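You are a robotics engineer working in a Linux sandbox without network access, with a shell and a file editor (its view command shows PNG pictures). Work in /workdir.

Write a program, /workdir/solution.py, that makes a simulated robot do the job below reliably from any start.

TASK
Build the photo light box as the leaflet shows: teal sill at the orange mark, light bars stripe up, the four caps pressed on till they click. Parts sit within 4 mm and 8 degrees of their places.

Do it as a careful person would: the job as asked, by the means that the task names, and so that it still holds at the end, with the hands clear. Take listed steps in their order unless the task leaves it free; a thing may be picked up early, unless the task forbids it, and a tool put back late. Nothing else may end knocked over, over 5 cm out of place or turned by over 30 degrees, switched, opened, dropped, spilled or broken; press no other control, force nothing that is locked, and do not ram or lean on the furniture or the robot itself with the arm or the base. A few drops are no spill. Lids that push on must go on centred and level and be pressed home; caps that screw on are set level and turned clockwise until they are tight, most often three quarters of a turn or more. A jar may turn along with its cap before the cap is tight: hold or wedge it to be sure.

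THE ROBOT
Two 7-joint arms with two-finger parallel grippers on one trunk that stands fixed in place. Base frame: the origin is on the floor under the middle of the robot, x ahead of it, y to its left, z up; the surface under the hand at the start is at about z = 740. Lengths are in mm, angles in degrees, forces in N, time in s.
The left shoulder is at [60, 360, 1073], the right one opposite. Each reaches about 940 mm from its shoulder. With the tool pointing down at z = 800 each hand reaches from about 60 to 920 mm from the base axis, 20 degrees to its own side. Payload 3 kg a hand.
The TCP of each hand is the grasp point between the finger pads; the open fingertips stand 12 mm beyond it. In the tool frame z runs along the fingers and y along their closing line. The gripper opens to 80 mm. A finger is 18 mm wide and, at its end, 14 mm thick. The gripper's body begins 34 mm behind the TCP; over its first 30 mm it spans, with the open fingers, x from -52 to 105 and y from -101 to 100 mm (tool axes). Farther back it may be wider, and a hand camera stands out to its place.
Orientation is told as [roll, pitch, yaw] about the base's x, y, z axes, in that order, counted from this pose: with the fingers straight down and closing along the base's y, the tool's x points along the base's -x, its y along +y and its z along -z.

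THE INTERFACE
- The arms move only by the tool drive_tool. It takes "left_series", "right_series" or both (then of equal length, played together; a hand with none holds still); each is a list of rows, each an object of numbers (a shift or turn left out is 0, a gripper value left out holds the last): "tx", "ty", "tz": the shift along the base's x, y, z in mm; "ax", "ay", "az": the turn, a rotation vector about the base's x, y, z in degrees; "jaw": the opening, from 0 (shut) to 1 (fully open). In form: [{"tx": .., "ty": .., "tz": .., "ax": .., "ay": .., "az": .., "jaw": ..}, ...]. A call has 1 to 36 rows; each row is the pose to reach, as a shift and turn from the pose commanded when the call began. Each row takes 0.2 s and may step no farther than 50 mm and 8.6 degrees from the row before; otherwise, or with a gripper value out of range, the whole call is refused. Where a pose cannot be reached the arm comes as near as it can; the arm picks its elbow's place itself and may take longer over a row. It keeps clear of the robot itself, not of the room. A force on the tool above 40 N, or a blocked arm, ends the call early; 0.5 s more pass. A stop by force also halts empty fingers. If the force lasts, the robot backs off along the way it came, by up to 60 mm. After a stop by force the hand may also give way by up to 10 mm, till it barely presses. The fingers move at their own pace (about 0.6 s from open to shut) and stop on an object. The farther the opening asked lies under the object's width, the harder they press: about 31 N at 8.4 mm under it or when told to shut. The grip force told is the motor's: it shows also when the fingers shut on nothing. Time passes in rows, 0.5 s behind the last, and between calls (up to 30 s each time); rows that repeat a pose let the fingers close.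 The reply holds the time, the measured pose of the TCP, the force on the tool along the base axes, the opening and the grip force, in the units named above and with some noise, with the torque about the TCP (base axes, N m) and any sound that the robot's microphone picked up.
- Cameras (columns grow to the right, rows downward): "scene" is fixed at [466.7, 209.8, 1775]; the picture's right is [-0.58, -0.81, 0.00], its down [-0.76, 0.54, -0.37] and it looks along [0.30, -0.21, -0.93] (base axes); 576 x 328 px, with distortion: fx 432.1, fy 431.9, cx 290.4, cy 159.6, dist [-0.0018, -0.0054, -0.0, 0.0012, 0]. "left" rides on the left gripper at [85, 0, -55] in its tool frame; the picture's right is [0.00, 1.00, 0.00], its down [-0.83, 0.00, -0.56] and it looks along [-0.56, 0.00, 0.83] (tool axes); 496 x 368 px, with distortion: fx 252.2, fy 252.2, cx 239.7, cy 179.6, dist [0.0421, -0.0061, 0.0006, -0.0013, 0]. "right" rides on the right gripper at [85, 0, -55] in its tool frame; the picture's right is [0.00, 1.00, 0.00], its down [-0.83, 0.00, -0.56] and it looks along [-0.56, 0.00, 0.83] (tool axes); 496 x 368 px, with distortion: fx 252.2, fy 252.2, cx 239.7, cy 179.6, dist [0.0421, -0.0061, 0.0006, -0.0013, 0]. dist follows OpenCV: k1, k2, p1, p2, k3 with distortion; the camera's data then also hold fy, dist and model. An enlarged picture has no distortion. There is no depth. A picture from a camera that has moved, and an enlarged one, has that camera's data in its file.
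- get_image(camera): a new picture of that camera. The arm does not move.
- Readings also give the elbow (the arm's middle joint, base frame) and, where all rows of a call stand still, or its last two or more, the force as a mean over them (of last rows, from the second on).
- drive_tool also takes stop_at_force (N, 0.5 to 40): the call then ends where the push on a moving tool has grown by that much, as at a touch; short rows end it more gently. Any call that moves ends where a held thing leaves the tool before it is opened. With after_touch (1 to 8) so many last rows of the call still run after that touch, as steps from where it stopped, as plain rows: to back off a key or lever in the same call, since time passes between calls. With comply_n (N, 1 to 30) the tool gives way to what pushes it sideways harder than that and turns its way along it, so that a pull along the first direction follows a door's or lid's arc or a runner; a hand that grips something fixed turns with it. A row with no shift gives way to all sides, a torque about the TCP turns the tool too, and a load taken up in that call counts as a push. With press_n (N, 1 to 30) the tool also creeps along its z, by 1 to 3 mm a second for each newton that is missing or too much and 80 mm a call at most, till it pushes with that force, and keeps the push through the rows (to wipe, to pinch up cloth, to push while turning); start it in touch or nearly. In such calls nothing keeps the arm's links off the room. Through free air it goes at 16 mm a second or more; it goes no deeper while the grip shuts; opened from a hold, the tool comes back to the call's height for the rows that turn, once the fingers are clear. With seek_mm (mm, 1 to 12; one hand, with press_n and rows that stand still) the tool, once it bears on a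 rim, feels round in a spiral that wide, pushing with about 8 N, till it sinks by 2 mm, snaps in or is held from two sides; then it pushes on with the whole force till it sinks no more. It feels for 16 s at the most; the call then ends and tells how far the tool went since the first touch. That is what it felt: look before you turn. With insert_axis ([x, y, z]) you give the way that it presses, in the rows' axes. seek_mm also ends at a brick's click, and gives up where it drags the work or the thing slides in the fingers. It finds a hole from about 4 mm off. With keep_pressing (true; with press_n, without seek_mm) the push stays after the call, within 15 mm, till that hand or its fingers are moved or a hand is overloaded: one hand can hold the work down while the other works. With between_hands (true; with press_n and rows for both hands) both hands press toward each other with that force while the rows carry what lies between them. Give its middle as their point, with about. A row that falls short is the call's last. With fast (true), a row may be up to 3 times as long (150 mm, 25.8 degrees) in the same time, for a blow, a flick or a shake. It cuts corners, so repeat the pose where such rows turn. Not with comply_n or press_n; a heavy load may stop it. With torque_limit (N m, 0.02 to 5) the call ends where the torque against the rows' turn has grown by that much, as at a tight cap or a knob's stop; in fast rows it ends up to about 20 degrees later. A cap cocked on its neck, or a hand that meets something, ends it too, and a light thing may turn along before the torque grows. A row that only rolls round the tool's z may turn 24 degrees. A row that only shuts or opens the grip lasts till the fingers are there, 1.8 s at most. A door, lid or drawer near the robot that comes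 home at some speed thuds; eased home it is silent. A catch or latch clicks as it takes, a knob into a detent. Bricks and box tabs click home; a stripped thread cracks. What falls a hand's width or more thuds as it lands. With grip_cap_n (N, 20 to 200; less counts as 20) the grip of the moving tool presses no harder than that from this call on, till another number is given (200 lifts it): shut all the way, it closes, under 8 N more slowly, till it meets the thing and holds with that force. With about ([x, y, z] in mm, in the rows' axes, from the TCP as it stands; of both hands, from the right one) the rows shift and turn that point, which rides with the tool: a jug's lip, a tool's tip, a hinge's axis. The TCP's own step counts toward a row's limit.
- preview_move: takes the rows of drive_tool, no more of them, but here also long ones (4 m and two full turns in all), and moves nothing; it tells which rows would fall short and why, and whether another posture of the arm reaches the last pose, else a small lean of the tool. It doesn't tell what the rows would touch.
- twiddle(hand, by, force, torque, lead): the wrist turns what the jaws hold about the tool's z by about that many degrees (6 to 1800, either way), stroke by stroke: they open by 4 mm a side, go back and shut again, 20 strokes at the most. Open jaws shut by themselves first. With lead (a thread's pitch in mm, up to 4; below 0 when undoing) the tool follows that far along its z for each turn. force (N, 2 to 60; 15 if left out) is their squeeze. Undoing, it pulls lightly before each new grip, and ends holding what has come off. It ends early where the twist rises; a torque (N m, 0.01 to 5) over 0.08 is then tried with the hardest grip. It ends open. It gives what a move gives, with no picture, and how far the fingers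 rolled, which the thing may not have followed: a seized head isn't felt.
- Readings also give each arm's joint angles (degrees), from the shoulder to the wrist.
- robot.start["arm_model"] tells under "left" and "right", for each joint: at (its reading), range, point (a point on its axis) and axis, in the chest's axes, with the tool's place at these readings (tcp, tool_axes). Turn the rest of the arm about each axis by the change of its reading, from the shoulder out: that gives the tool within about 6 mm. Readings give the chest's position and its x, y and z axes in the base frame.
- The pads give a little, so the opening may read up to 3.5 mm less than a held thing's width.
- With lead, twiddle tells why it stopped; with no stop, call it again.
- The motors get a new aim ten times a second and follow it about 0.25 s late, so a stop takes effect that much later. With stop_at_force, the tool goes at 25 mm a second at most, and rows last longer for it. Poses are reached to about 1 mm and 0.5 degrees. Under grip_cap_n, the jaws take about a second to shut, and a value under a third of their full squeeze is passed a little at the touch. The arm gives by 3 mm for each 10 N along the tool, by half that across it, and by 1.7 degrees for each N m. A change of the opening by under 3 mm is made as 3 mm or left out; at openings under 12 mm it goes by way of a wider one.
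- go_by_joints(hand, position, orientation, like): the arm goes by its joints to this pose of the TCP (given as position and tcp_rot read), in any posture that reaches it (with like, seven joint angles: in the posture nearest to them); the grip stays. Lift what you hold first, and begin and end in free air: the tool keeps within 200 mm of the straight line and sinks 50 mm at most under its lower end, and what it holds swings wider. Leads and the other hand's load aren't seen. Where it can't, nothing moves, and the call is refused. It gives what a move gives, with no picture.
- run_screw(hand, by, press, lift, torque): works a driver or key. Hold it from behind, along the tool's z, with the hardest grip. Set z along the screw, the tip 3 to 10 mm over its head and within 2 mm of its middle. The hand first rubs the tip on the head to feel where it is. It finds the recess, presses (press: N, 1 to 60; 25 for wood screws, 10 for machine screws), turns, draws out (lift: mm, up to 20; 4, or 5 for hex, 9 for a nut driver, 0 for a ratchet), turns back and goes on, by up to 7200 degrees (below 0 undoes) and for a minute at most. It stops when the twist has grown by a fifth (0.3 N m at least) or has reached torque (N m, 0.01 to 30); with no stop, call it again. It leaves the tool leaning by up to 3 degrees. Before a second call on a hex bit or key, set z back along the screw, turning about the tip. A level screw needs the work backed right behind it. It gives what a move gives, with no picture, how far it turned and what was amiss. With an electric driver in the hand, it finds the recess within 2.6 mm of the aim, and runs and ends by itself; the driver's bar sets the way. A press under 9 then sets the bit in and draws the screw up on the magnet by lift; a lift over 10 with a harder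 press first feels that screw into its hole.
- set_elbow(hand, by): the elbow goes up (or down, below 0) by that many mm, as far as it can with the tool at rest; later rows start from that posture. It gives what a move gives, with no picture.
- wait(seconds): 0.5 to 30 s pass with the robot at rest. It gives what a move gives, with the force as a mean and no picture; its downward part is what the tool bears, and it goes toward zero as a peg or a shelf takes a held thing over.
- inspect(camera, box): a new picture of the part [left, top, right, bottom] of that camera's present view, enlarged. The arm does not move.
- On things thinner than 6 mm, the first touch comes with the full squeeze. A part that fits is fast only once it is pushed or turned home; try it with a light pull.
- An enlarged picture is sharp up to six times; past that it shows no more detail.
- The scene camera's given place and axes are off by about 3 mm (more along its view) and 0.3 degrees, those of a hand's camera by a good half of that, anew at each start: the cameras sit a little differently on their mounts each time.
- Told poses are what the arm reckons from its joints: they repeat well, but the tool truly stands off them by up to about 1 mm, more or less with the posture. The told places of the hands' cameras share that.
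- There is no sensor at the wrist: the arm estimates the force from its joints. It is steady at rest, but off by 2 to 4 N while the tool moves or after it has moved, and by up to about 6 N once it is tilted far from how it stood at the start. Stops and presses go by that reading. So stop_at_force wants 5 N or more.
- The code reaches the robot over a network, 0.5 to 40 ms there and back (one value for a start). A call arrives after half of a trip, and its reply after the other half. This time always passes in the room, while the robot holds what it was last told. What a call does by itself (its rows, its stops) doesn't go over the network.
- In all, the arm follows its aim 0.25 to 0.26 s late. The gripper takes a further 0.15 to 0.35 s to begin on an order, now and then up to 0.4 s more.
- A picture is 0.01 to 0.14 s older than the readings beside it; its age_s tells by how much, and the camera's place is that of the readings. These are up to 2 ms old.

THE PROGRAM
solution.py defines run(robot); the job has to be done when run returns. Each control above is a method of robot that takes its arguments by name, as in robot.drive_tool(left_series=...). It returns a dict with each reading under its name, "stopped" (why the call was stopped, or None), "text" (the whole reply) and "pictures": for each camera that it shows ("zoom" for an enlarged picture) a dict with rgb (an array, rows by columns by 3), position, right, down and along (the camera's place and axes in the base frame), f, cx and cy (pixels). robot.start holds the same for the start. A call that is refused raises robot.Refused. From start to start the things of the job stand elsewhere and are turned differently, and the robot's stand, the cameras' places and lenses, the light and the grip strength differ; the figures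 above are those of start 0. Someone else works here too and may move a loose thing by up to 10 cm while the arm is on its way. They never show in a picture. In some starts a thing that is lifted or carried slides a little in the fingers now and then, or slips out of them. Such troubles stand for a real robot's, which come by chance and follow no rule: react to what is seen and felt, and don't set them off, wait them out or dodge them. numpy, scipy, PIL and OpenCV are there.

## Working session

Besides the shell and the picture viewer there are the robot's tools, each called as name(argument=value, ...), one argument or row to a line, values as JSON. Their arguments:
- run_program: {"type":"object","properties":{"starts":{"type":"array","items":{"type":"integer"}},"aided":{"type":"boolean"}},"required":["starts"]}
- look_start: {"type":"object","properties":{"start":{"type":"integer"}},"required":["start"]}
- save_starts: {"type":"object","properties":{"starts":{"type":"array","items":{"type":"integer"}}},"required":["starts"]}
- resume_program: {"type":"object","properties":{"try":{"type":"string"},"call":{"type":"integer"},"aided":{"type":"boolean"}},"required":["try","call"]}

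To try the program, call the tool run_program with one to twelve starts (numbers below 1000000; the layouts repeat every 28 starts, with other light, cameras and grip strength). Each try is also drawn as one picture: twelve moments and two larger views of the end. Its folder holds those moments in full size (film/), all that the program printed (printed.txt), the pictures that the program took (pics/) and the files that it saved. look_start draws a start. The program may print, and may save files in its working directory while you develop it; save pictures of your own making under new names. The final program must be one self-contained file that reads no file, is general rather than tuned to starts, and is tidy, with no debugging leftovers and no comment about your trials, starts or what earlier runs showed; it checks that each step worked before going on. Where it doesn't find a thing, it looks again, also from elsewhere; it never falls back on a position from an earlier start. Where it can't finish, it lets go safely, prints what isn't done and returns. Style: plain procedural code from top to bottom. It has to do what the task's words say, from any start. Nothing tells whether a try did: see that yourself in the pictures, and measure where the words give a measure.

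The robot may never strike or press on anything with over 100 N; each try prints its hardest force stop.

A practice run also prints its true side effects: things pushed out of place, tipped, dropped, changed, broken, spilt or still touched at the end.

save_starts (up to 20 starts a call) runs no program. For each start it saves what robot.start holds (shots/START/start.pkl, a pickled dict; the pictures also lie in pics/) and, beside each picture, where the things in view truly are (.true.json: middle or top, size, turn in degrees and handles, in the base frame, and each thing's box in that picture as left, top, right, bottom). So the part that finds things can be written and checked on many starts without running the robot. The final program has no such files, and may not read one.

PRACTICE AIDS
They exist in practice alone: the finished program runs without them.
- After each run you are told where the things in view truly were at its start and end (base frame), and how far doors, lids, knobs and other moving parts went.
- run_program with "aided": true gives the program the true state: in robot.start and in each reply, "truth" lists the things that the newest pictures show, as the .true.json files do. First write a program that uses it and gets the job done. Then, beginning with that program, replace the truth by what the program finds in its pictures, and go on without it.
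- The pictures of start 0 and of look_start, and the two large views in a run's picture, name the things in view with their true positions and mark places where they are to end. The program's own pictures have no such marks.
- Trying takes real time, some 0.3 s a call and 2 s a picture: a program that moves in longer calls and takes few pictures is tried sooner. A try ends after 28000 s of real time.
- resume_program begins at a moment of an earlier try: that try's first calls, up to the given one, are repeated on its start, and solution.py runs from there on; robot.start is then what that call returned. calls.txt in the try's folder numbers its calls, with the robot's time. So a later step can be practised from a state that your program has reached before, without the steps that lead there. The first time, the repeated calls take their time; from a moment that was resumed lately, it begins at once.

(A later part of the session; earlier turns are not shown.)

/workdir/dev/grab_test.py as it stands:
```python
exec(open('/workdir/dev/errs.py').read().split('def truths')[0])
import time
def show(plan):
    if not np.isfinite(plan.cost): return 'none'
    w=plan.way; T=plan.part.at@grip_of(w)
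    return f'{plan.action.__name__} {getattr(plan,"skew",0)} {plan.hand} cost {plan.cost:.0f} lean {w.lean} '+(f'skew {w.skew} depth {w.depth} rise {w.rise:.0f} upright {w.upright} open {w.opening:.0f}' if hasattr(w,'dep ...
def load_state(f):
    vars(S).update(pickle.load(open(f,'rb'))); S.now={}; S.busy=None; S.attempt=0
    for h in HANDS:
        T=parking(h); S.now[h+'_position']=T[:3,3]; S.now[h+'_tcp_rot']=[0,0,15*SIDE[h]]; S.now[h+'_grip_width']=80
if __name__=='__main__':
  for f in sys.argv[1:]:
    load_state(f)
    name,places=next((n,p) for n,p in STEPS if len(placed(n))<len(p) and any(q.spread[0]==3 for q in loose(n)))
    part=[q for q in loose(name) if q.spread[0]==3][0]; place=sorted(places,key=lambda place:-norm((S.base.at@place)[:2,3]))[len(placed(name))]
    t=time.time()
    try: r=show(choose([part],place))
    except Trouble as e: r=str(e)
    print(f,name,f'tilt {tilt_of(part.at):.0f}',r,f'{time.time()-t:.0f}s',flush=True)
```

```bash
cd /workdir && cat src/d_arm.py src/e_lost.py
```

```text
# ---------------------------------------------------------------- the arms

HANDS = ("left", "right")
SIDE = dict(left=1, right=-1)
DOWN = pose(turn=(0, 180, 0))           # the tool pointing down, its camera on the -x side
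PAD = 3.2                               # the middle of the pads lies so far beyond the TCP
PAD_TIP = 8.8                           # and the fingertips so far beyond that
STRETCH_LIMIT = 712.0                   # from shoulder to wrist
TWIST_LIMIT = 158.0                     # the last joint, from the middle of its range
PALM = [block(23, 103, (-34, -60)), block(32, 103, (-60, -104)), block((-53, -30), 16, (-44, -84)),
        (pose((94, 0, -67), (0, -34, 0)), np.array([13.0, 14, 13]), False),
        (pose((56, 0, -84), (0, -22, 0)), np.array([32.0, 7, 6]), False),
        block(45, 45, (-104, -255)), block(28, 92, (-104, -160))]

S = SimpleNamespace()                   # what is known of the robot and the things in this run


class Trouble(Exception):
    """A step did not work out."""


class Stuck(Trouble):
    """A part lies where no hand can take it."""


def act(name, **arguments):
    try:
        reply = getattr(S.robot, name)(**arguments)
    except S.robot.Refused as refusal:
        raise Trouble(f"{name} was refused: {refusal}") from None
    if "left_position" in reply:
        S.now = reply
    S.heard += [text for text in reply["text"].splitlines() if text.startswith("heard")]
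    return reply


def tool(hand):
    T = pose(S.now[hand + "_position"])
    T[:3, :3] = Rotation.from_euler("xyz", S.now[hand + "_tcp_rot"], degrees=True).as_matrix()
    return T @ DOWN


def opening(hand):
    return S.now[hand + "_grip_width"]


def other_hand(hand):
    return HANDS[hand == "left"]


def thickness(part, in_hand):
    """How thick the part is between the pads."""
    half = KINDS[part.kind].solids[0][1]
    return 2 * half[np.abs(in_hand[1, :3]).argmax()] if part.kind in SLABS + BEAMS else KINDS[part.kind].width


def holding(hand, in_hand=None):
    return opening(hand) > max(thickness(S.held, S.held.in_hand if in_hand is None else in_hand) - 4, 1)


def finger_solids(width):
    return [solid for s in SIGNS for solid in (
        block(9.5, (s * (width / 2 - 1), s * (width / 2 + 14.5)), (-6, 12)),
        block(11, (s * (width / 2 + 5), s * (width / 2 + 21)), (-6, -16)),
        block(11, (s * (width / 2 + 8), s * (width / 2 + 27)), (-16, -34)))]


def posture(hand, tools):
    """For tool poses, with the elbow up: the arm's stretch, the last joint's twist, the wrist and the forearm."""
    z = tools[:, :3, 2]
    hub = tools[:, :3, 3] - 207 * z - S.shoulder[hand]
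    forearm = unit(hub)
    for _ in range(3):
        outward = unit(forearm - dot(forearm, z) * z)
        wrist = hub - 88 * outward
        span, way = norm(wrist), unit(wrist)
        dip = np.arccos(np.clip((393 ** 2 + span ** 2 - 327 ** 2) / (786 * span), -1, 1))[:, None] + 0.21
        forearm = np.cos(dip) * way + np.sin(dip) * unit(way[:, 2:] * way - UP)
    x = tools[:, :3, 0]
    twist = np.degrees(np.arctan2(dot(np.cross(outward, x), z), -dot(outward, x)))[:, 0]
    return span, wrap(twist + 45 * SIDE[hand]), wrist + S.shoulder[hand], way


def arm_boxes(hand, tools, solids):
    """The boxes of the solids that ride on the tool, and of the wrist and forearm, at these tool poses.

    The straighter the wrist is, the farther it may swing out to either side.
    """
    _, _, wrist, way = posture(hand, tools)
    link = np.tile(np.eye(4), (len(tools), 1, 1))
    along = unit(way - 0.2 * UP)
    across = unit(np.cross(UP, along))
    link[:, :3] = np.stack([along, across, np.cross(along, across), wrist - 90 * along], -1)
    swing = across * np.clip(110 * (dot(way, tools[:, :3, 2]) - 0.3), 0, 50)
    links = np.stack([raised(link, s, swing) for s in SIGNS], 1)
    poses = np.concatenate([tools[:, None] @ np.array([s[0] for s in solids]), links], 1)
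    return poses, np.array([s[1] for s in solids] + [(155, 75, 58)] * 2)


def part_solids(leave_out=()):
    return [solid for part in S.parts if not (part.lost or any(part is other for other in (S.held, *leave_out)))
            for solid in moved(part.at, KINDS[part.kind].solids)]


def carried(hand):
    return moved(S.held.in_hand, KINDS[S.held.kind].solids) if S.held and hand == S.busy else []


def clearance(hand, tools, width, load=(), leave_out=()):
    """How far the arm and its load stay from everything else at each of these tool poses."""
    other = other_hand(hand)
    poses, halves = arm_boxes(other, (parking(other) if other == S.busy else tool(other))[None], PALM)
    room = S.furniture + part_solids(leave_out) + [(at, half + 15, False) for at, half in zip(poses[0], halves)]
    return gaps(*arm_boxes(hand, np.array(tools), PALM + finger_solids(width) + list(load)), room)


def in_reach(hand, tools, spare=0.0):
    span, twist, _, _ = posture(hand, np.array(tools))
    return (span < STRETCH_LIMIT - spare) & (np.abs(twist) < TWIST_LIMIT - spare)


def drawn_in(hand, T):
    """The pose, shifted toward the shoulder as far as it takes to be well in reach."""
    inward = pose(4 * unit((S.shoulder[hand] - T[:3, 3]) * (1, 1, 0)))
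    while posture(hand, T[None])[0][0] > STRETCH_LIMIT - 8:
        T = inward @ T
    return T


def coordinates(T):
    """Place, tilt and spin of a tool pose."""
    axis = np.cross(-UP, T[:3, 2])
    tilt = unit(axis) * np.degrees(np.arctan2(norm(axis), -T[2, 2]))
    return np.r_[T[:3, 3], tilt[:2], yaw_of(pose(turn=-tilt) @ T @ DOWN)]


def between(start, end, step, eased=False, laps=0):
    """Tool poses from start to end, at most step mm apart, spinning the short way round and so many laps more."""
    a, b = coordinates(start), coordinates(end)
    b[5] = a[5] + wrap(b[5] - a[5]) + 360 * laps
    rows = max(norm(b[:3] - a[:3]) / step, (norm(b[3:5] - a[3:5]) + abs(b[5] - a[5])) / min(8, step), 0.5)
    count = int(np.ceil(rows * 1.3 if eased else rows))
    t = np.arange(1, count + 1) / count
    t = np.r_[t - 0.045 * np.sin(2 * np.pi * t), 1] if eased else t
    return [pose(c[:3], (c[3], c[4], 0)) @ spun(c[5]) @ DOWN for c in a + t[:, None] * (b - a)]


def through(start, stops, step, eased=False, laps=0):
    """Tool poses from start by way of the stops; the laps are made before the last leg."""
    poses = [start]
    for index, stop in enumerate(stops):
        poses += between(poses[-1], stop, step, eased, laps * (index == max(len(stops) - 2, 0)))
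    return poses[1:]


def series(hand, start, poses):
    """The rows that take the hand from start through the poses; their turns run on past a half turn."""
    rows, last = [], np.zeros(3)
    for T in poses:
        turn = turn_of(T @ inv(start))
        last = turn - 360 * unit(turn) * (norm(turn - last) > 180)
        rows.append(dict(zip(("tx", "ty", "tz", "ax", "ay", "az"), np.r_[(T - start)[:3, 3], last].tolist())))
    return {hand + "_series": rows}


def drive(hand, poses, **options):
    """Takes the tool through the poses; tells why it stopped early, if it did."""
    start = tool(hand)
    for first in range(0, len(poses), 36):
        reply = act("drive_tool", **series(hand, start, poses[first:first + 36]), **options)
        if S.held and not holding(S.busy):
            raise Trouble(f"the {S.held.kind} slipped out of the fingers")
        if reply["stopped"]:
            return reply["stopped"]
        start = poses[first:first + 36][-1]
    return None


def shift(hand, by, step, **options):
    start = tool(hand)
    return drive(hand, between(start, pose(by) @ start, step), **options)


def rest():
    act("wait", seconds=0.5)


def set_opening(hand, width):
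    act("drive_tool", **{hand + "_series": [dict(jaw=float(np.clip(width / 80, 0, 1)))] * 2})


def follow(hand, stops, step, laps=0):
    """Moves through free air by way of these poses."""
    stopped = drive(hand, through(tool(hand), stops, step, True, laps))
    if stopped:
        raise Trouble(f"the {hand} arm was stopped: {stopped}")
    if norm(tool(hand)[:3, 3] - stops[-1][:3, 3]) > 12 or norm(turn_of(inv(stops[-1]) @ tool(hand))) > 4:
        raise Trouble(f"the {hand} arm fell short")


def detours(hand, start, goal):
    """The stops of ways to the goal: straight, over ever greater heights, and these again after a step aside."""
    yield [goal]
    for first in [[]] + [[pose(put(spun(way), (25, 0, 0))) @ start] for way in range(0, 360, 45)]:
        for height in np.arange(max(start[2, 3], goal[2, 3]), 1200, 30):
            yield first + [drawn_in(hand, raised(T, height - T[2, 3])) for T in (*(first or [start]), goal)] + [goal]


def route(hand, goal, laps):
    """The stops by way of which the hand gets to the goal with room to spare, if there are such."""
    start, width, load = tool(hand), opening(hand), carried(hand)
    ends = clearance(hand, [start, goal], width, load)
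    best, least = None, -12
    for stops in detours(hand, start, goal):
        if least >= (-3 if len(stops) == 4 else 0):
            break
        poses = np.array(through(start, stops, 12, False, laps))
        wanted = np.full(len(poses), 22.0)
        for end, gap in zip((start, goal), ends):
            aside = norm(poses[:, :2, 3] - end[:2, 3]) + 2 * norm(poses[:, :3, 0] - end[:3, 0]) * 50
            wanted = np.minimum(wanted, gap - 1.5 + 0.25 * aside)
        spare = (clearance(hand, poses, width, load) - wanted).min()
        spare = min(spare, STRETCH_LIMIT + 4 - posture(hand, poses)[0].max())
        if spare > least:
            best, least = stops, spare
    return best


def shortfall(hand, stops, laps):
    """In how many rows the arm would fall short on that way, as the robot tells."""
    poses = through(tool(hand), stops, 40, False, laps)
    rows = series(hand, tool(hand), poses[::-(len(poses) // 36 + 1)][::-1])
    return len(act("preview_move", **rows)["text"].partition("fall short: row")[2].partition("(")[0].split())


def laps_to(hand, goal):
    """The two ways round to the goal. First is the one that suits the last joint; with a straight wrist, the short."""
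    ends = np.array([tool(hand), goal])
    _, twist, _, way = posture(hand, ends)
    spins = np.degrees(np.arctan2(way[:, 1], way[:, 0])) + twist
    short = wrap(coordinates(goal)[5] - coordinates(ends[0])[5])
    laps = round((spins[1] - spins[0] - short) / 360) if dot(way, ends[:, :3, 2]).max() < 0.5 else 0
    return laps, 0 if laps else -np.sign(short)


def go_to(hand, goal, step=42):
    """Takes the tool to the goal by a free way, best by one that the arm can keep to throughout."""
    best, least = None, np.inf
    for laps in laps_to(hand, goal):
        stops = least and route(hand, goal, laps)
        short = shortfall(hand, stops, laps) if stops else np.inf
        if short < least:
            best, least = (stops, step, laps), short
    if not best:
        raise Trouble(f"the {hand} hand has no free way")
    follow(hand, *best)


def parking(hand):
    return flat(S.shoulder[hand], 15 * SIDE[hand]) @ pose((590, 0, 0)) @ DOWN


def twisted(hand):
    return abs(S.now[hand + "_joint angles"][2]) > 25


def park(hand):
    """Takes a hand out of the way, and sets its arm upright again."""
    go_to(hand, parking(hand))
    if twisted(hand):
        act("go_by_joints", hand=hand, position=[float(v) for v in parking(hand)[:3, 3]],
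            orientation=[0, 0, 15 * SIDE[hand]], like=[-15, 12, 0, 105, 0, 62, 0])
    if hand == S.busy:
        S.busy = None


def travel(hand, goal):
    if S.busy == other_hand(hand):
        park(S.busy)
    S.busy = hand
    go_to(hand, goal, 30 if S.held else 42)


def align(hand, goal, points, tolerance):
    """Creeps up on a tool pose till these points of the tool are level with their places to the tolerance."""
    for attempt in range(10):
        now = tool(hand)
        error = put(goal, points) - put(now, points)
        turn = turn_of(goal @ inv(now))
        level = norm(error[:, :2]).max() < tolerance * (1 + attempt / 8)
        if level and abs(error[:, 2].mean()) < 1 and norm(turn) < 0.7:
            return
        middle = put(now, points).mean(0)
        turn = turn * (1 if norm(turn) > 0.45 else UP * (len(points) > 1))
        step = pose(middle + error.mean(0), turn) @ pose(-middle) @ now
        if drive(hand, between(now, step, 10) + [step]):
            raise Trouble(f"the {hand} arm was stopped while lining up")


# ---------------------------------------------------------------- finding a part again, however it lies

LOOK_ALIKE = [("diffuser", "roof", "base"), ("backdrop", "bar", "plinth"),
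              ("post",) + SLABS + BEAMS, ("slate", "base", "roof") + PANELS]
OVER = pose(turn=(180, 0, 0))
# Parts that are known by a patch on one face: the patch's colour and its shape.
MARKS = dict(plinth=[("plinth", drum(24, (21.9, 22)))],
             bar=[("bar", block(40, 3, (9.9, 10))), ("diffuser", block(58, 6, (0, 0.1))),
                  ("slate", block(80, (10.9, 11), (1, 9)))])


def region_of(view, solid):
    region = np.zeros(view["image"].shape[:2], np.uint8)
    cv2.fillConvexPoly(region, cv2.convexHull(project(view, corners([solid], 2)).round().astype(np.int32)), 1)
    return region > 0


def evidence(view, part, colour):
    """For each pixel, how much it speaks for the part. A post is known by its streaks, any other by a colour."""
    if colour in view:
        return view[colour]
    scale = view["f"] / (view["eye"][2, 3] - TABLE)
    if part.kind == "post":
        gx, gy = (slope.mean(2) for slope in slopes(view, 0.7))
        signs = np.dstack([gx * gx - gy * gy, 2 * gx * gy]) / (gx * gx + gy * gy + 25 ** 2)[..., None]
    else:
        signs = 2 * colour_mask(view, colour).astype(np.float32) - 1
        spot = put(inv(S.bench), on_plane(view, np.indices(signs.shape[::-1]).T, TABLE))[:, 0].reshape(signs.shape)
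        signs[(spot < S.front - 70) | (spot > S.back + 60)] = 0
    alike = next((names for names in LOOK_ALIKE if colour in names[:3]), ()) + (part.kind, "post")
    for other in S.parts:
        for solid in moved(other.at, KINDS[other.kind].solids) if not other.lost else ():
            region = region_of(view, solid)
            if other.kind in alike:
                signs[region] = 0
            elif part.kind != "post":
                signs[region] = np.maximum(signs[region], -0.15)
    for solid in moved(view["tool"], finger_solids(view["opening"])):
        signs[region_of(view, solid)] = 0
    signs[[0, -1]] = signs[:, [0, -1]] = 0
    view[colour] = cv2.GaussianBlur(signs, (0, 0), (2.0 if part.kind == "post" else 1.0) * scale)
    return view[colour]


def skin(solid, count):
    """Points spread evenly over a solid about its middle, and their normals."""
    _, half, is_round = solid
    spots = 2 * ((np.arange(count)[:, None] * (0.8192, 0.6710, 0.5497) + 0.37) % 1) - 1
    axis = np.searchsorted(np.cumsum(1 / half) / (1 / half).sum(), (np.arange(count) + 0.5) / count)
    normals = np.eye(3)[axis] * np.sign(spots)
    spots = np.where(normals != 0, normals, spots)
    if is_round:
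        spots[:, :2] = unit(spots[:, :2]) * np.abs(spots[:, :2]).max(1, keepdims=True)
        normals[axis < 2] = spots[axis < 2] * (1, 1, 0)
    return spots * half, normals


def agreement(view, signs, name, mark, poses):
    """From -1 to 1, how well the evidence agrees with a solid of the part at each of these poses of its middle."""
    middles, turns = poses[:, :3, 3], poses[:, :3, :3]
    ray = unit(view["eye"][:3, 3] - middles)
    if name == "post":
        axis = middles[:, None] + np.linspace(-58, 58, 10)[:, None] * turns[:, None, :, 2]
        side = np.cross(ray, turns[:, :, 2])
        x, y = unit(np.diff(project(view, axis[:, [0, -1]]), axis=1)).transpose(2, 0, 1)
        streaks = [dot(sample(signs, project(view, axis + offset * unit(side)[:, None])),
                       np.dstack([y * y - x * x, -2 * x * y])).mean((1, 2)) for offset in (-8, -3, 3, 8)]
        return (np.min(streaks, 0) + np.mean(streaks, 0) / 3) * np.minimum(4 * norm(side), 1)
    points, normals = skin(mark, 150)
    offset = (mark[0] - KINDS[name].solids[0][0])[:3, 3]
    facing = np.maximum(ray[:, None] @ turns @ normals.T, 0)[:, 0] * (normals @ offset >= 0)
    seen = sample(signs, project(view, middles[:, None] + (points + offset) @ turns.transpose(0, 2, 1)))
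    return (facing * seen).sum(1) / np.sqrt(facing.sum(1) * 75 + 1)


def rough_poses(part, views, near, radius, colour, mark):
    """Some poses, within a radius of a point, at which the part explains the pictures well."""
    random = np.random.default_rng(0)
    at, half, is_round = KINDS[part.kind].solids[0]
    signs = [evidence(view, part, colour) for view in views]
    room, found, many = S.furniture[:-1] + part_solids([part]), [], 12000
    tries = np.tile(np.eye(4), (many, 1, 1))
    tilts = np.radians(random.choice([0, 0, 0, 0, 20, 45, 70, 80, 90, 90, 90], many))
    tries[:, :3, :3] = Rotation.from_euler("ZXZ", np.c_[random.uniform(0, 7, many), tilts,
                                                        random.integers(0, 4, many) * np.pi / 2]).as_matrix()
    tries = tries @ OVER if mark[0][2, 3] < at[2, 3] else tries
    heights = TABLE + np.abs(tries[:, 2, :3]) @ half + random.exponential(22, many)
    for k, view in enumerate(views):
        odds = norm(signs[k]) ** 2 if part.kind == "post" else np.maximum(signs[k], 0)
        pixels = np.c_[np.nonzero(odds + 1)[::-1]]
        within = norm(on_plane(view, pixels, heights.mean()) - near) < 2 * radius + 200
        odds = (odds.ravel().astype(float) + 1e-6) * within
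        picks = pixels[random.choice(len(odds), len(heights[k::len(views)]), p=odds / odds.sum())]
        tries[k::len(views), :3, 3] = on_plane(view, picks, heights[k::len(views), None])

    def shape(poses):
        return poses[:, :3, :3] * half @ poses[:, :3, :3].transpose(0, 2, 1)

    def merit(poses):
        score = np.mean([agreement(view, s, part.kind, mark, poses) for view, s in zip(views, signs)], 0)
        score -= 0.05 * (norm((poses[:, :3, 3] - near)[:, :2]) / radius) ** 4
        for other in found:
            apart, unlike = norm(poses[:, :3, 3] - other[:3, 3]), norm(norm(shape(poses) - shape(other[None])))
            score -= apart < half.max() if is_round else apart + unlike < half.max() / 2
        best = np.argsort(-score)[:400]
        gap = gaps(poses[best, None], half[None] * (0.8 if is_round else 1), room)
        return best[np.argsort(0.01 * np.maximum(np.abs(gap) - 4, 0) - score[best])]

    for _ in range(2 if is_round or part.kind in MARKS else 3):
        poses = tries
        for size in 0.78 ** np.arange(14):
            best = merit(poses)[:int(15 + 120 * size)]
            noise = random.normal(size=(1200, 6)) * random.uniform(0.2, 1.3, (1200, 1)) * size
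            noise[:len(best)] = 0
            poses = poses[np.resize(best, 1200)]
            poses[:, :3, 3] += noise[:, :3] * (3 + half.max() / 10)
            poses[:, :3, :3] = poses[:, :3, :3] @ Rotation.from_rotvec(noise[:, 3:] * 0.25).as_matrix()
        found.append(poses[0])
    return [T @ inv(at) for T in found]


def ways_to_lie(name, at):
    """Poses that are hard to tell from this one by colour alone."""
    middle, _, is_round = KINDS[name].solids[0]
    centre = at @ middle
    level = pose(centre[:3, 3])
    level[:3, :3] = np.c_[centre[:3, 0], unit(np.cross(UP, centre[:3, 0])), np.zeros(3)]
    level[:3, 2] = np.cross(level[:3, 0], level[:3, 1])
    poses = [centre, centre @ OVER]
    if is_round:
        level = pose(centre[:3, 3])
        poses += [level, level @ OVER] + [level @ spun(yaw) @ pose(turn=(0, 90, 0)) for yaw in range(0, 360, 45)]
    elif name in BEAMS + ("sill",):
        poses += [level @ pose(turn=(roll, 0, 0)) for roll in range(-90, 270, 30)]
    elif name == "post":
        poses = [T @ pose(z * UP) for T in poses for z in (-12, -4, 4, 12)]
        if abs(centre[2, 2]) > 0.7:
            poses += [pose((*centre[:2, 3], z)) @ middle for z in (FELT - 4, TABLE + DECK)]
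        poses = [T @ spun(yaw) for T in poses for yaw in (0, 45)]
    lowest = dict(post=-0.7, bar=-2, cap=-2, plinth=-2).get(name, -0.01)
    return [T @ inv(middle) for T in poses if T[2, 2] > lowest]


def marks_of(name):
    return MARKS.get(name, [(name, KINDS[name].solids[0])])


def telltale(part, views, at):
    """How well that shows which tells this pose from like ones: a post's pin, any other part's colours."""
    if part.kind == "post":
        return fit(views, pin_outline, at, np.full(6, 0.3))[1]
    middle = (at @ KINDS[part.kind].solids[0][0])[None]
    return np.mean([agreement(view, evidence(view, part, colour), part.kind, mark, middle)[0]
                    for view in views for colour, mark in marks_of(part.kind)])


def best_fit(part, views, guess):
    """The best fit of the part near a guess, in a pose that none of its like takes up; and its merit."""
    kind = KINDS[part.kind]
    middle, half, is_round = kind.solids[0]
    search = np.r_[4, 4, 4, np.minimum(np.degrees(4 / np.sqrt(half @ half - half ** 2)), 20)]
    search[5] *= kind.turns < 24
    fits = [fit(views, kind.outline, T, search, search, middle) for T in ways_to_lie(part.kind, guess)]
    others = S.furniture[:1] + part_solids([other for other in S.parts if other.kind != part.kind])
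    room = gaps(np.array([[T @ middle] for T, _ in fits]), half[None] * (0.7 if is_round else 1), others)
    return max(((T, (support + 0.3 * telltale(part, views, T)) * (gap > -4)) for (T, support), gap in zip(fits, room)),
               key=lambda f: f[1])


def looks_at(point, subjects, margin, turns):
    """For each set of points, pictures of it from the sides that these turns of the hand give."""
    views = []
    for turn in turns:
        hand = overlook(point, turn + 10 * (S.attempt % 2))
        views.append([picture(hand, [], points, margin) for points in subjects])
    return list(zip(*views))


def find_again(part):
    """Looks for a lost part, first about its last place, then on the trays and between them."""
    kind, part.lost = KINDS[part.kind], True
    spots = sorted([tray_middle(name) for name in TRAYS] + [S.base.at[:3, 3]], key=lambda s: norm(s - part.at[:3, 3]))
    found = []
    for near, radius in [(np.r_[part.at[:2, 3], TABLE], 130)] + [(spot, 220) for spot in spots]:
        views, = looks_at(near, [near + ring(radius, 0, 12)[:, :3]], 20, (0, 70, 140))
        guesses = [best_fit(part, views, T)[0] for colour, mark in marks_of(part.kind)
                   for T in rough_poses(part, views, near, radius, colour, mark)]
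        if norm(part.origin[:2, 3] - near[:2]) < radius:
            guesses.append(best_fit(part, views, part.origin)[0])
        closer = looks_at(near, [corners(moved(T, kind.solids)) for T in guesses], 15, (140, 70, 0))
        found += [best_fit(part, views, T) for views, T in zip(closer, guesses)]
        at, merit = max(found, key=lambda f: f[1])
        if merit > 0.55:
            break
    if merit < 0.42:
        raise Trouble(f"the {part.kind} was not found")
    part.at, part.lost, part.spread = at, False, np.array([3, 3, 2, 2, 2, 2.0 * (kind.turns < 24)])


def find_base_again():
    """Looks for the base after it has been moved; what stands on it has gone along."""
    for turn in (0, 45, 90, 135):
        hand = overlook(S.base.at[:3, 3], turn)
        for at in sightings(hand, picture(hand, S.parts), "base")[:1]:
            at = flat((*at[:2, 3], S.base.at[2, 3]), yaw_of(at))
            for part in placed(*KINDS):
                part.at = at @ inv(S.base.at) @ part.at
            S.base.at, S.base.lost = at, False
            return
    raise Trouble("the base was not found")
```

```bash
cd /workdir && cat dev/cap_mc.py; cat dev/map.py; cat dev/hooks.py dev/x8.py dev/force.py dev/x9.py; cat dev/build.sh; tail -5 dev/resume.txt
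```

```text
exec(open('/workdir/dev/bench_plan.py').read().rsplit("if __name__",1)[0])
def cap_cases(run,n,kind='cap'):
    L=[l.split() for l in open(run+'/log.txt') if l.startswith('== checkpoint')]
    i=[k for k,l in enumerate(L) if l[2]==kind]; rng=np.random.default_rng(int(run.split('start')[-1]))
    for c in range(n):
        k=rng.choice(i)
        while L[k-1][2] in('lost','found'): k-=1
        f=f'{run}/state_{L[k-1][4]}.pkl'; load_state(f); S.held=None
        place=open_places(kind)[0]; part=choose(loose(kind),place).part
        mid,half,_=KINDS[kind].solids[0]; a=part.at[:3,3].copy(); b=(S.base.at@place)[:3,3]
        way=rng.choice([0,90,90,180]); part.lost=True
        while True:
            p=a+(b-a)*rng.uniform(0,0.8)+rng.normal(size=3)*45; T=flat((p[0],p[1],0),rng.uniform(0,360))@pose(turn=(0,way,0))
            ext=np.abs(T[2,:3])@half
            if np.abs(put(inv(S.base.at),p)[:2]).max()<95: continue
            for z in (TABLE,FELT+0.5):
                T[2,3]=z+ext+0.1
                if gaps(T[None,None],half[None]*(0.9,0.9,1),S.furniture[:-1]+part_solids())[0]>-0.3: break
            else: continue
            ontray=any((np.abs(put(inv(t),p)[:2]-[np.mean(TRAYS[n]['x']),np.mean(TRAYS[n]['y'])])<[155,140]).all() for n,t in S.trays.items())
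            al=put(inv(S.bench),p)[0]
            if (z>TABLE)==ontray and S.front-30<al<S.back+30: break
        part.at=T@inv(mid); part.lost=False; part.spread=np.array([3,3,2,2,2,0.])
        yield f,c,way,part,place
if __name__=='__main__':
    only=os.environ.get('ONLY'); kind=os.environ.get('KIND','cap')
    for run in sys.argv[2:]:
        for f,c,way,part,place in cap_cases(run,int(sys.argv[1]),kind):
            tag=f'{run.split("start")[-1]}.{c}'
            if only and tag not in only.split(): continue
            t=time.time(); r=tell(choose([part],place)); m=part.at@KINDS[kind].solids[0][0]
            q=put(inv(S.base.at),m[:3,3]); 
            print(tag,way,m[:3,3].round(),'off box',round(np.abs(q[:2]).max()-95),r,f'{time.time()-t:.0f}s',flush=True)
            if r=='STUCK': pickle.dump({k:v for k,v in vars(S).items() if k!='now'},open(f'/tmp/{kind}_{tag}.pkl','wb'))
exec(open('/workdir/dev/grab_test.py').read().split("if __name__")[0])
def draw(f,size=400):
    load_state(f); P=[q for q in S.parts if q.spread[0]==3 and q.place is None]; c=P[-1].at[:2,3] if P else S.base.at[:2,3]
    c=(c+S.base.at[:2,3]*0.3)/1.3; im=np.full((size,size,3),235,np.uint8); k=size/520
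    def poly(solid,col,t):
        p=(corners([solid])[:,:2]-c)[:,::-1]*-k+size/2; cv2.polylines(im,[cv2.convexHull((p*16).astype(np.int32))],True,col,t,cv2.LINE_AA,4)
    for s in S.furniture[1:]: poly(s,(90,150,180),1)
    for q in S.parts:
        for s in moved(q.at,KINDS[q.kind].solids): poly(s,(0,0,255) if any(q is p for p in P) else (0,0,0),1)
    for h in HANDS:
        cv2.circle(im,tuple(((S.shoulder[h][:2]-c)[::-1]*-k+size/2).astype(int).tolist()),int(790*k),(0,160,0),1)
    cv2.putText(im,f[5:-4][-22:]+' '+' '.join(f'{p.kind} {tilt_of(p.at):.0f} z{(p.at@KINDS[p.kind].solids[0][0])[2,3]:.0f}' for p in P),(2,12),0,0.38,(255,0,255),1); return im
ims=[draw(f) for f in sys.argv[1:]]; n=min(4,len(ims)); ims+=[ims[0]*0]*(-len(ims)%n)
cv2.imwrite('/tmp/m.png',np.vstack([np.hstack(ims[i:i+n]) for i in range(0,len(ims),n)]))

# ======== dev hooks
import pickle, time, sys, os, traceback
np.set_printoptions(precision=2, suppress=True, linewidth=200)
DEV=SimpleNamespace(n=0, calls=0, save=1, truth=[])
_fit=fit
NAME=dict(base='light box base',plinth='show plinth',post='grooved post',backdrop='backdrop panel',diffuser='diffuser panel',sill='front sill',rail='side rail',bar='light bar',cap='corner cap',roof='diffuser roof')
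CZ=dict(base=22,plinth=11,post=79.5,backdrop=52.5,diffuser=52.5,sill=14,rail=4,bar=5,cap=7,roof=13)
_print=print
def log(*a,**k):
    with open('log.txt','a') as f: _print(*a,file=f,**k)
def print(*a,**k):
    log('PRINT',*a); _print(DEV.calls,*[str(x)[:130] for x in a],**k)
def slim(v): return dict({k:x for k,x in v.items() if isinstance(k,str)},image=v['image'].astype(np.uint8))
def state(): return dict({k:v for k,v in vars(S).items() if k not in('robot','now','lens')},plan=None)
def draw_fit(views,outline,T):
    ims=[]
    for v in views:
        im=np.clip(v['image'],0,255).astype(np.uint8).copy()
        p=edge_points(v,outline,T)
        if len(p['pixels']):
            o,cl=nearest_edges(p,0.4); ok=cl*np.exp(-0.5*(o/(1.8*max(0.5,0.12*p['scale'])))**2)>0.4
            for u,k in zip(p['pixels'],ok): cv2.circle(im,(int(round(u[0]*16)),int(round(u[1]*16))),14,(0,255,0) if k else (255,0,255),-1,cv2.LINE_AA,4)
        ims.append(im)
    return np.hstack([i[:min(len(j) for j in ims)] for i in ims])[...,::-1]
def fit(views, outline, guess, spread, search=None, pivot=np.eye(4)):
    T,s=_fit(views,outline,guess,spread,search,pivot)
    fr=sys._getframe(1); fr=fr.f_back if fr.f_code.co_name.startswith('<') else fr
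    who=fr.f_code.co_name
    if who=='best_fit' or (who=='follow_slide' and s<0.3 and len(fr.f_locals['slides'])>1): return T,s
    DEV.n+=1; c=inv(guess@pivot)@T@pivot
    log(f'  fit{DEV.n} {who} sup {s:.2f} at {T[:3,3]} d {c[:3,3]} {turn_of(c)}')
    if DEV.save:
        cv2.imwrite(f'fit{DEV.n:03d}.jpg',draw_fit(views,outline,T))
        pickle.dump(dict(views=[slim(v) for v in views],guess=guess,spread=spread,search=search,who=who,T=T,held=S.held,piv=pivot,kind=[k for k in KINDS if KINDS[k].outline is outline]),open(f'fit{DEV.n:03d}.pkl','wb')) if DEV.save==2 else None
    return T,s
_act=act
def act(name, **a):
    DEV.calls+=1; r=_act(name,**a)
    if 'left_position' in r and name not in('inspect','get_image'):
        open('joints.txt','a').write(f"{DEV.calls} {name} "+' '.join(f"{r[h+'_position']} {r[h+'_tcp_rot']} {r[h+'_joint angles']} {r[h+'_force']} {r[h+'_grip_width']}" for h in HANDS if h==S.busy)+'\n')
    if r.get('stopped'): log('  STOP',DEV.calls,r['stopped'].split('; the commanded')[0])
    if 'truth' in r and name in('inspect','get_image'):
        tr=r['truth']; tr=tr['things'] if isinstance(tr,dict) else tr; DEV.truth+=tr
        open('truth.txt','a').write(f"{DEV.calls} fit{DEV.n+1} t{r.get('time')} held {S.held.kind if S.held else None}: "+'; '.join(f"{t['name']} {t['centre']} {t['yaw']} {t['tilt']}" for t in tr)+'\n')
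    DEV.text=r['text']
    for l in r['text'].split('\n') if name!='preview_move' else ():
        if any(w in l for w in('sound','click','thud','short','heard')): log('  TEXT',DEV.calls,l)
    return r
def checkpoint(tag):
    d=state(); d['lens']={h:dict(slim(v),image=np.zeros(v['image'].shape,np.uint8)) for h,v in S.lens.items()}
    pickle.dump(d,open(f'state_{DEV.calls}.pkl','wb')); log('== checkpoint',tag,'call',DEV.calls,'t',S.now['time'])
def restore(robot,path):
    vars(S).update(pickle.load(open(path,'rb'))); S.robot=robot; S.now=robot.start
    DEV.calls=int(path.split('_')[-1][:-4])
    if 'left_position' not in S.now: rest()
_fetch=fetch
def fetch(plan):
    log('PLAN' if plan.place is not None else 'SHIFT',plan.part.kind,plan.hand,round(plan.cost,1),plan.way.lean,plan.way.pads[:3,3],plan.skew,getattr(plan,'fall',0)); _fetch(plan)
_lower=lower
def lower(hand,depth,force):
    r=_lower(hand,depth,force)
    if getattr(DEV,'aim',None) is not None and S.held: log('   lowered',put(inv(DEV.aim)@tool(hand)@S.held.in_hand,KINDS[S.held.kind].tips).ravel(),S.now[hand+'_force'])
    return r
_insert=insert
def insert(plan,aim):
    DEV.aim=aim
    try:
        ok=_insert(plan,aim)
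        if not ok: picture(plan.hand,[],put(tool(plan.hand)@plan.part.in_hand,KINDS[plan.part.kind].tips),25); log('   MISS',DEV.calls)
        return ok
    finally: DEV.aim=None
_install=install
def install(name):
    _install(name); checkpoint(name)
_looks_at=looks_at
def looks_at(*a):
    r=_looks_at(*a); DEV.looks.append((a,[[slim(v) for v in vs] for vs in r])); return r
_find_again=find_again
def find_again(part):
    DEV.looks=[]; DEV.truth=[]; before=pickle.dumps((state(),part)); c=DEV.calls; t=time.time(); checkpoint('lost '+part.kind)
    try: _find_again(part); m=put(part.at,CZ[part.kind]*UP); tr=min([u for u in DEV.truth if u['name']==NAME[part.kind]],key=lambda u:norm(u['centre']-m),default=None); log('FOUND',part.kind,m,'tilt',round(tilt_of(part.at)),f'{time.time()-t:.0f}s',tr and ('err',m-tr['centre'],tr['tilt'])); checkpoint('found '+part.kind)
    finally: pickle.dump(dict(before=before,looks=DEV.looks,truth=DEV.truth,found=None if part.lost else part.at),open(f'lost_{c}_{part.kind}.pkl','wb'))
job=_run=run
def run(robot):
    try: job(robot)
    except Exception as e:
        log(traceback.format_exc()); _print('CRASH',repr(e))
        act('get_image',camera='scene')
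        for h in HANDS: act('get_image',camera=h)
_salvage=salvage
def salvage(plan):
    w=plan.way; T=plan.part.at@grip_of(w)
    log('GRAB',plan.part.kind,plan.hand,f'cost {plan.cost:.0f} skew {w.skew} lean {w.lean} depth {w.depth} rise {w.rise:.0f} upright {w.upright} open {w.opening:.0f} tooltilt {180-tilt_of(T):.0f} edge',(plan.part.at@w.edge)[:3,3],'call',DEV.calls); _salvage(plan)
_stand_up=stand_up
def stand_up(plan):
    _stand_up(plan); log('SALVAGED',DEV.calls)
_hand_over=hand_over
def hand_over(grip):
    log('HANDOVER',S.busy,DEV.calls); _hand_over(grip); log('  handed',opening(S.busy))
_choose=choose
def choose(parts,place):
    t=time.time()
    try: return _choose(parts,place)
    finally:
        if time.time()-t>5: log(f'  choose took {time.time()-t:.0f}s')

_drag=drag
def drag(plan):
    log('DRAG',plan.part.kind,plan.hand,'by',plan.by,'open',plan.opening,'tooltilt',round(180-tilt_of(plan.tool)),'call',DEV.calls); _drag(plan)
_shortfall=shortfall
def shortfall(hand,stops,laps):
    DEV.text=''; r=_shortfall(hand,stops,laps)
    if r or len(stops)==4: log('  PREVIEW',DEV.calls,hand,len(stops),'laps',laps,'tilts',round(180-tilt_of(tool(hand))),round(180-tilt_of(stops[-1])),DEV.text[:170])
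    return r
DEV.save=1
def job(robot):
    t=robot.wait(seconds=0.5)['time']; best=None
    for l in open('/workdir/dev/resume.txt').read().strip().split('\n'):
        path,n=l.split(); path='/workdir/runs/'+path
        d=os.path.dirname(path); c=int(path.split('_')[-1][:-4])
        tc=float([x for x in open(d+'/calls.txt') if x.split()[0]==str(c)][0].split()[1])
        if best is None or abs(tc+1-t)<best[0]: best=(abs(tc+1-t),path,int(n),c)
    log('RESUME',best); restore(robot,best[1]); DEV.calls+=1; rest()
    if placed('post') and open_places('post'): STEPS['plinth']=[]
    last=[n for n in STEPS for _ in open_places(n)][:best[2]][-1]
    for n in list(STEPS)[list(STEPS).index(last)+1:]: STEPS[n]=[]
    try: build()
    except Trouble as t: print('GAVE UP',t); log('== gave up',DEV.calls); return
    park_both(); print('END')
DEV.arm=None; DEV.rng=None; DEV.times={}; DEV.odds={}; DEV.seed=0; DEV.rows=(2,16)
_act2=act
def act(name,**a):
    key=S.busy and S.busy+'_series'
    if DEV.arm is not None and name=='drive_tool' and S.held and list(a)==[key] and len(a[key])>3 and 'tx' in a[key][0]:
        rows=a[key]; k=DEV.arm
        if k>=len(rows): DEV.arm-=len(rows); return _act2(name,**a)
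        DEV.arm=None; rows=rows[:k+2]
        for r in rows[max(k-3,0):]: r['jaw']=min(1,(KINDS[S.held.kind].width+6)/80)
        _act2(name,**{key:rows}); log('FORCED DROP',S.held.kind,k,DEV.calls)
        return _act2(name,**{key:[dict(jaw=0)]*2})
    return _act2(name,**a)
_seat2=seat
def seat(plan):
    if DEV.rng is None: DEV.rng=np.random.default_rng(int(abs(S.base.at[0,3]*1000))%100000+DEV.seed)
    p=plan.part
    if getattr(p,'dropped',0)<DEV.times.get(p.kind,1) and DEV.rng.random()<DEV.odds.get(p.kind,0):
        p.dropped=getattr(p,'dropped',0)+1; DEV.arm=int(DEV.rng.integers(*DEV.rows))
    try: _seat2(plan)
    finally: DEV.arm=None
DEV.save=1; DEV.odds=dict(plinth=0.6,backdrop=0.5,diffuser=0.4,sill=0.6,rail=0.4,bar=0.4,cap=0.3,roof=0.6); DEV.last='roof'; DEV.rows=(2,20)
def persist(step,*arguments):
    for S.attempt in range(6):
        try:
            if S.attempt: back_off()
            if S.base and S.base.lost: find_base_again()
            return step(*arguments)
        except Stuck:
            log('PRINT stuck',DEV.calls)
            if arguments[0] in LATEST and not getattr(DEV,'late_'+arguments[0],0): setattr(DEV,'late_'+arguments[0],1); raise
            last=Trouble('stuck'); break
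        except Trouble as trouble:
            log('PRINT again',DEV.calls,trouble); last=trouble
    log('PRINT GAVE UP',arguments[:1],DEV.calls); checkpoint('gave up')
    raise last
#!/bin/bash
cd /workdir; cat src/*.py > solution.py
for f in "$@"; do cat $f >> solution.py; done
python3 -c "import runpy;assert 'run' in runpy.run_path('solution.py');print('built')"
python3 -m pyflakes solution.py 2>/dev/null | grep -v "redefinition\|imported but" | head
063_start1027/state_271.pkl 3
```

```bash
cd /workdir && cat dev/bench_plan.py | head -40; grep -c . dev/cap_old.txt; grep STUCK dev/cap_old.txt | awk '{print $1,$2,$(NF-2)}' | tr '\n' ';'; ls /tmp/cap_*.pkl | wc -l; nproc; python3 dev/map.py $(ls /tmp/cap_*.pkl | shuf -n 12 --random-source=dev/hooks.py)
```

```text
exec(open('/workdir/dev/grab_test.py').read().split("if __name__")[0])
import re,glob,os
def cases():
    out=[]
    for d in sorted(glob.glob('/workdir/runs/*/log.txt')):
        L=open(d).read().split('\n'); fresh=False
        for i,l in enumerate(L):
            if 'slipped' in l and l.startswith('PRINT'): fresh=True
            if l.startswith('FOUND') and fresh and 'err' in l:
                e=np.array([float(x) for x in re.findall(r'-?\d+\.\d*',l[l.find('array'):l.find('])')])])
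                if norm(e)<5 and L[i+1].startswith('== checkpoint found'):
                    out.append((l.split()[1],os.path.dirname(d)+f'/state_{L[i+1].split()[5]}.pkl')); fresh=False
    return out
def setup(kind,f):
    load_state(f); S.held=None
    if not any(abs(s[1][2]-145)<0.01 for s in S.furniture):
        rims = put(inv(S.bench), corners([solid for name, tray in S.trays.items() for solid in moved(tray, [block(TRAYS[name]["x"], TRAYS[name]["y"], 0)])]))
        for edge, s in zip((rims[:, 1].min(), rims[:, 1].max()), SIGNS):
            S.furniture[1:1] = moved(S.bench, [block((S.front, S.back), (edge + 170 * s, edge + 400 * s), (0, 290))])
    part=[q for q in loose(kind) if q.spread[0]==3][-1]; part.lost=False
    places=[p for p in sorted(STEPS[kind],key=lambda place:-norm((S.base.at@place)[:2,3])) if not any(norm((q.place-p)[:3,3])<1 for q in placed(kind))]
    return part,places[-1]
def tell(p): return 'STUCK' if not p else f'drag {p.hand} by {p.by[:2].round()} open {p.opening} tilt {180-tilt_of(p.tool):.0f}' if p.action is drag else show(p)
if __name__=='__main__':
    import os
    for kind,f in cases():
        if sys.argv[1]!='all' and kind not in sys.argv[1].split(','): continue
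        try: part,place=setup(kind,f)
        except Exception as e: print(f[14:],'ERR',repr(e)[:60]); continue
        t=time.time()
        try: r=tell(choose([part],place))
        except Trouble as e: r='STUCK'
        except Exception as e: r='ERR '+repr(e)[:60]
        print(f[14:],kind,f'tilt {tilt_of(part.at):.0f}',(part.at@KINDS[kind].solids[0][0])[:3,3].round(),r,f'{time.time()-t:.0f}s',flush=True)
200
234.2 90 27;234.4 90 12;234.5 90 5;234.9 90 4;234.13 90 15;234.14 90 14;234.19 180 43;235.4 90 2;235.13 90 52;235.19 90 10;236.2 90 36;236.6 90 30;236.9 0 59;236.10 90 23;236.19 90 10;237.1 90 3;237.7 180 16;237.9 0 34;237.10 90 19;237.11 0 79;237.15 90 21;237.16 90 55;237.19 90 21;239.0 0 7;239.1 90 33;239.6 0 9;239.14 180 12;239.18 90 32;240.4 90 19;240.5 90 6;240.9 180 1;240.14 90 20;240.15 0 3;241.4 90 3;241.12 90 62;241.13 90 1;241.15 90 19;241.19 90 10;242.1 90 23;242.2 180 7;242.3 180 7;242.6 0 8;242.9 0 11;242.12 90 38;242.13 90 7;242.14 180 9;242.15 90 29;242.17 90 7;243.0 90 10;243.4 90 3;243.5 180 41;243.10 180 25;243.14 0 6;243.15 180 1;243.17 0 20;55
2
```

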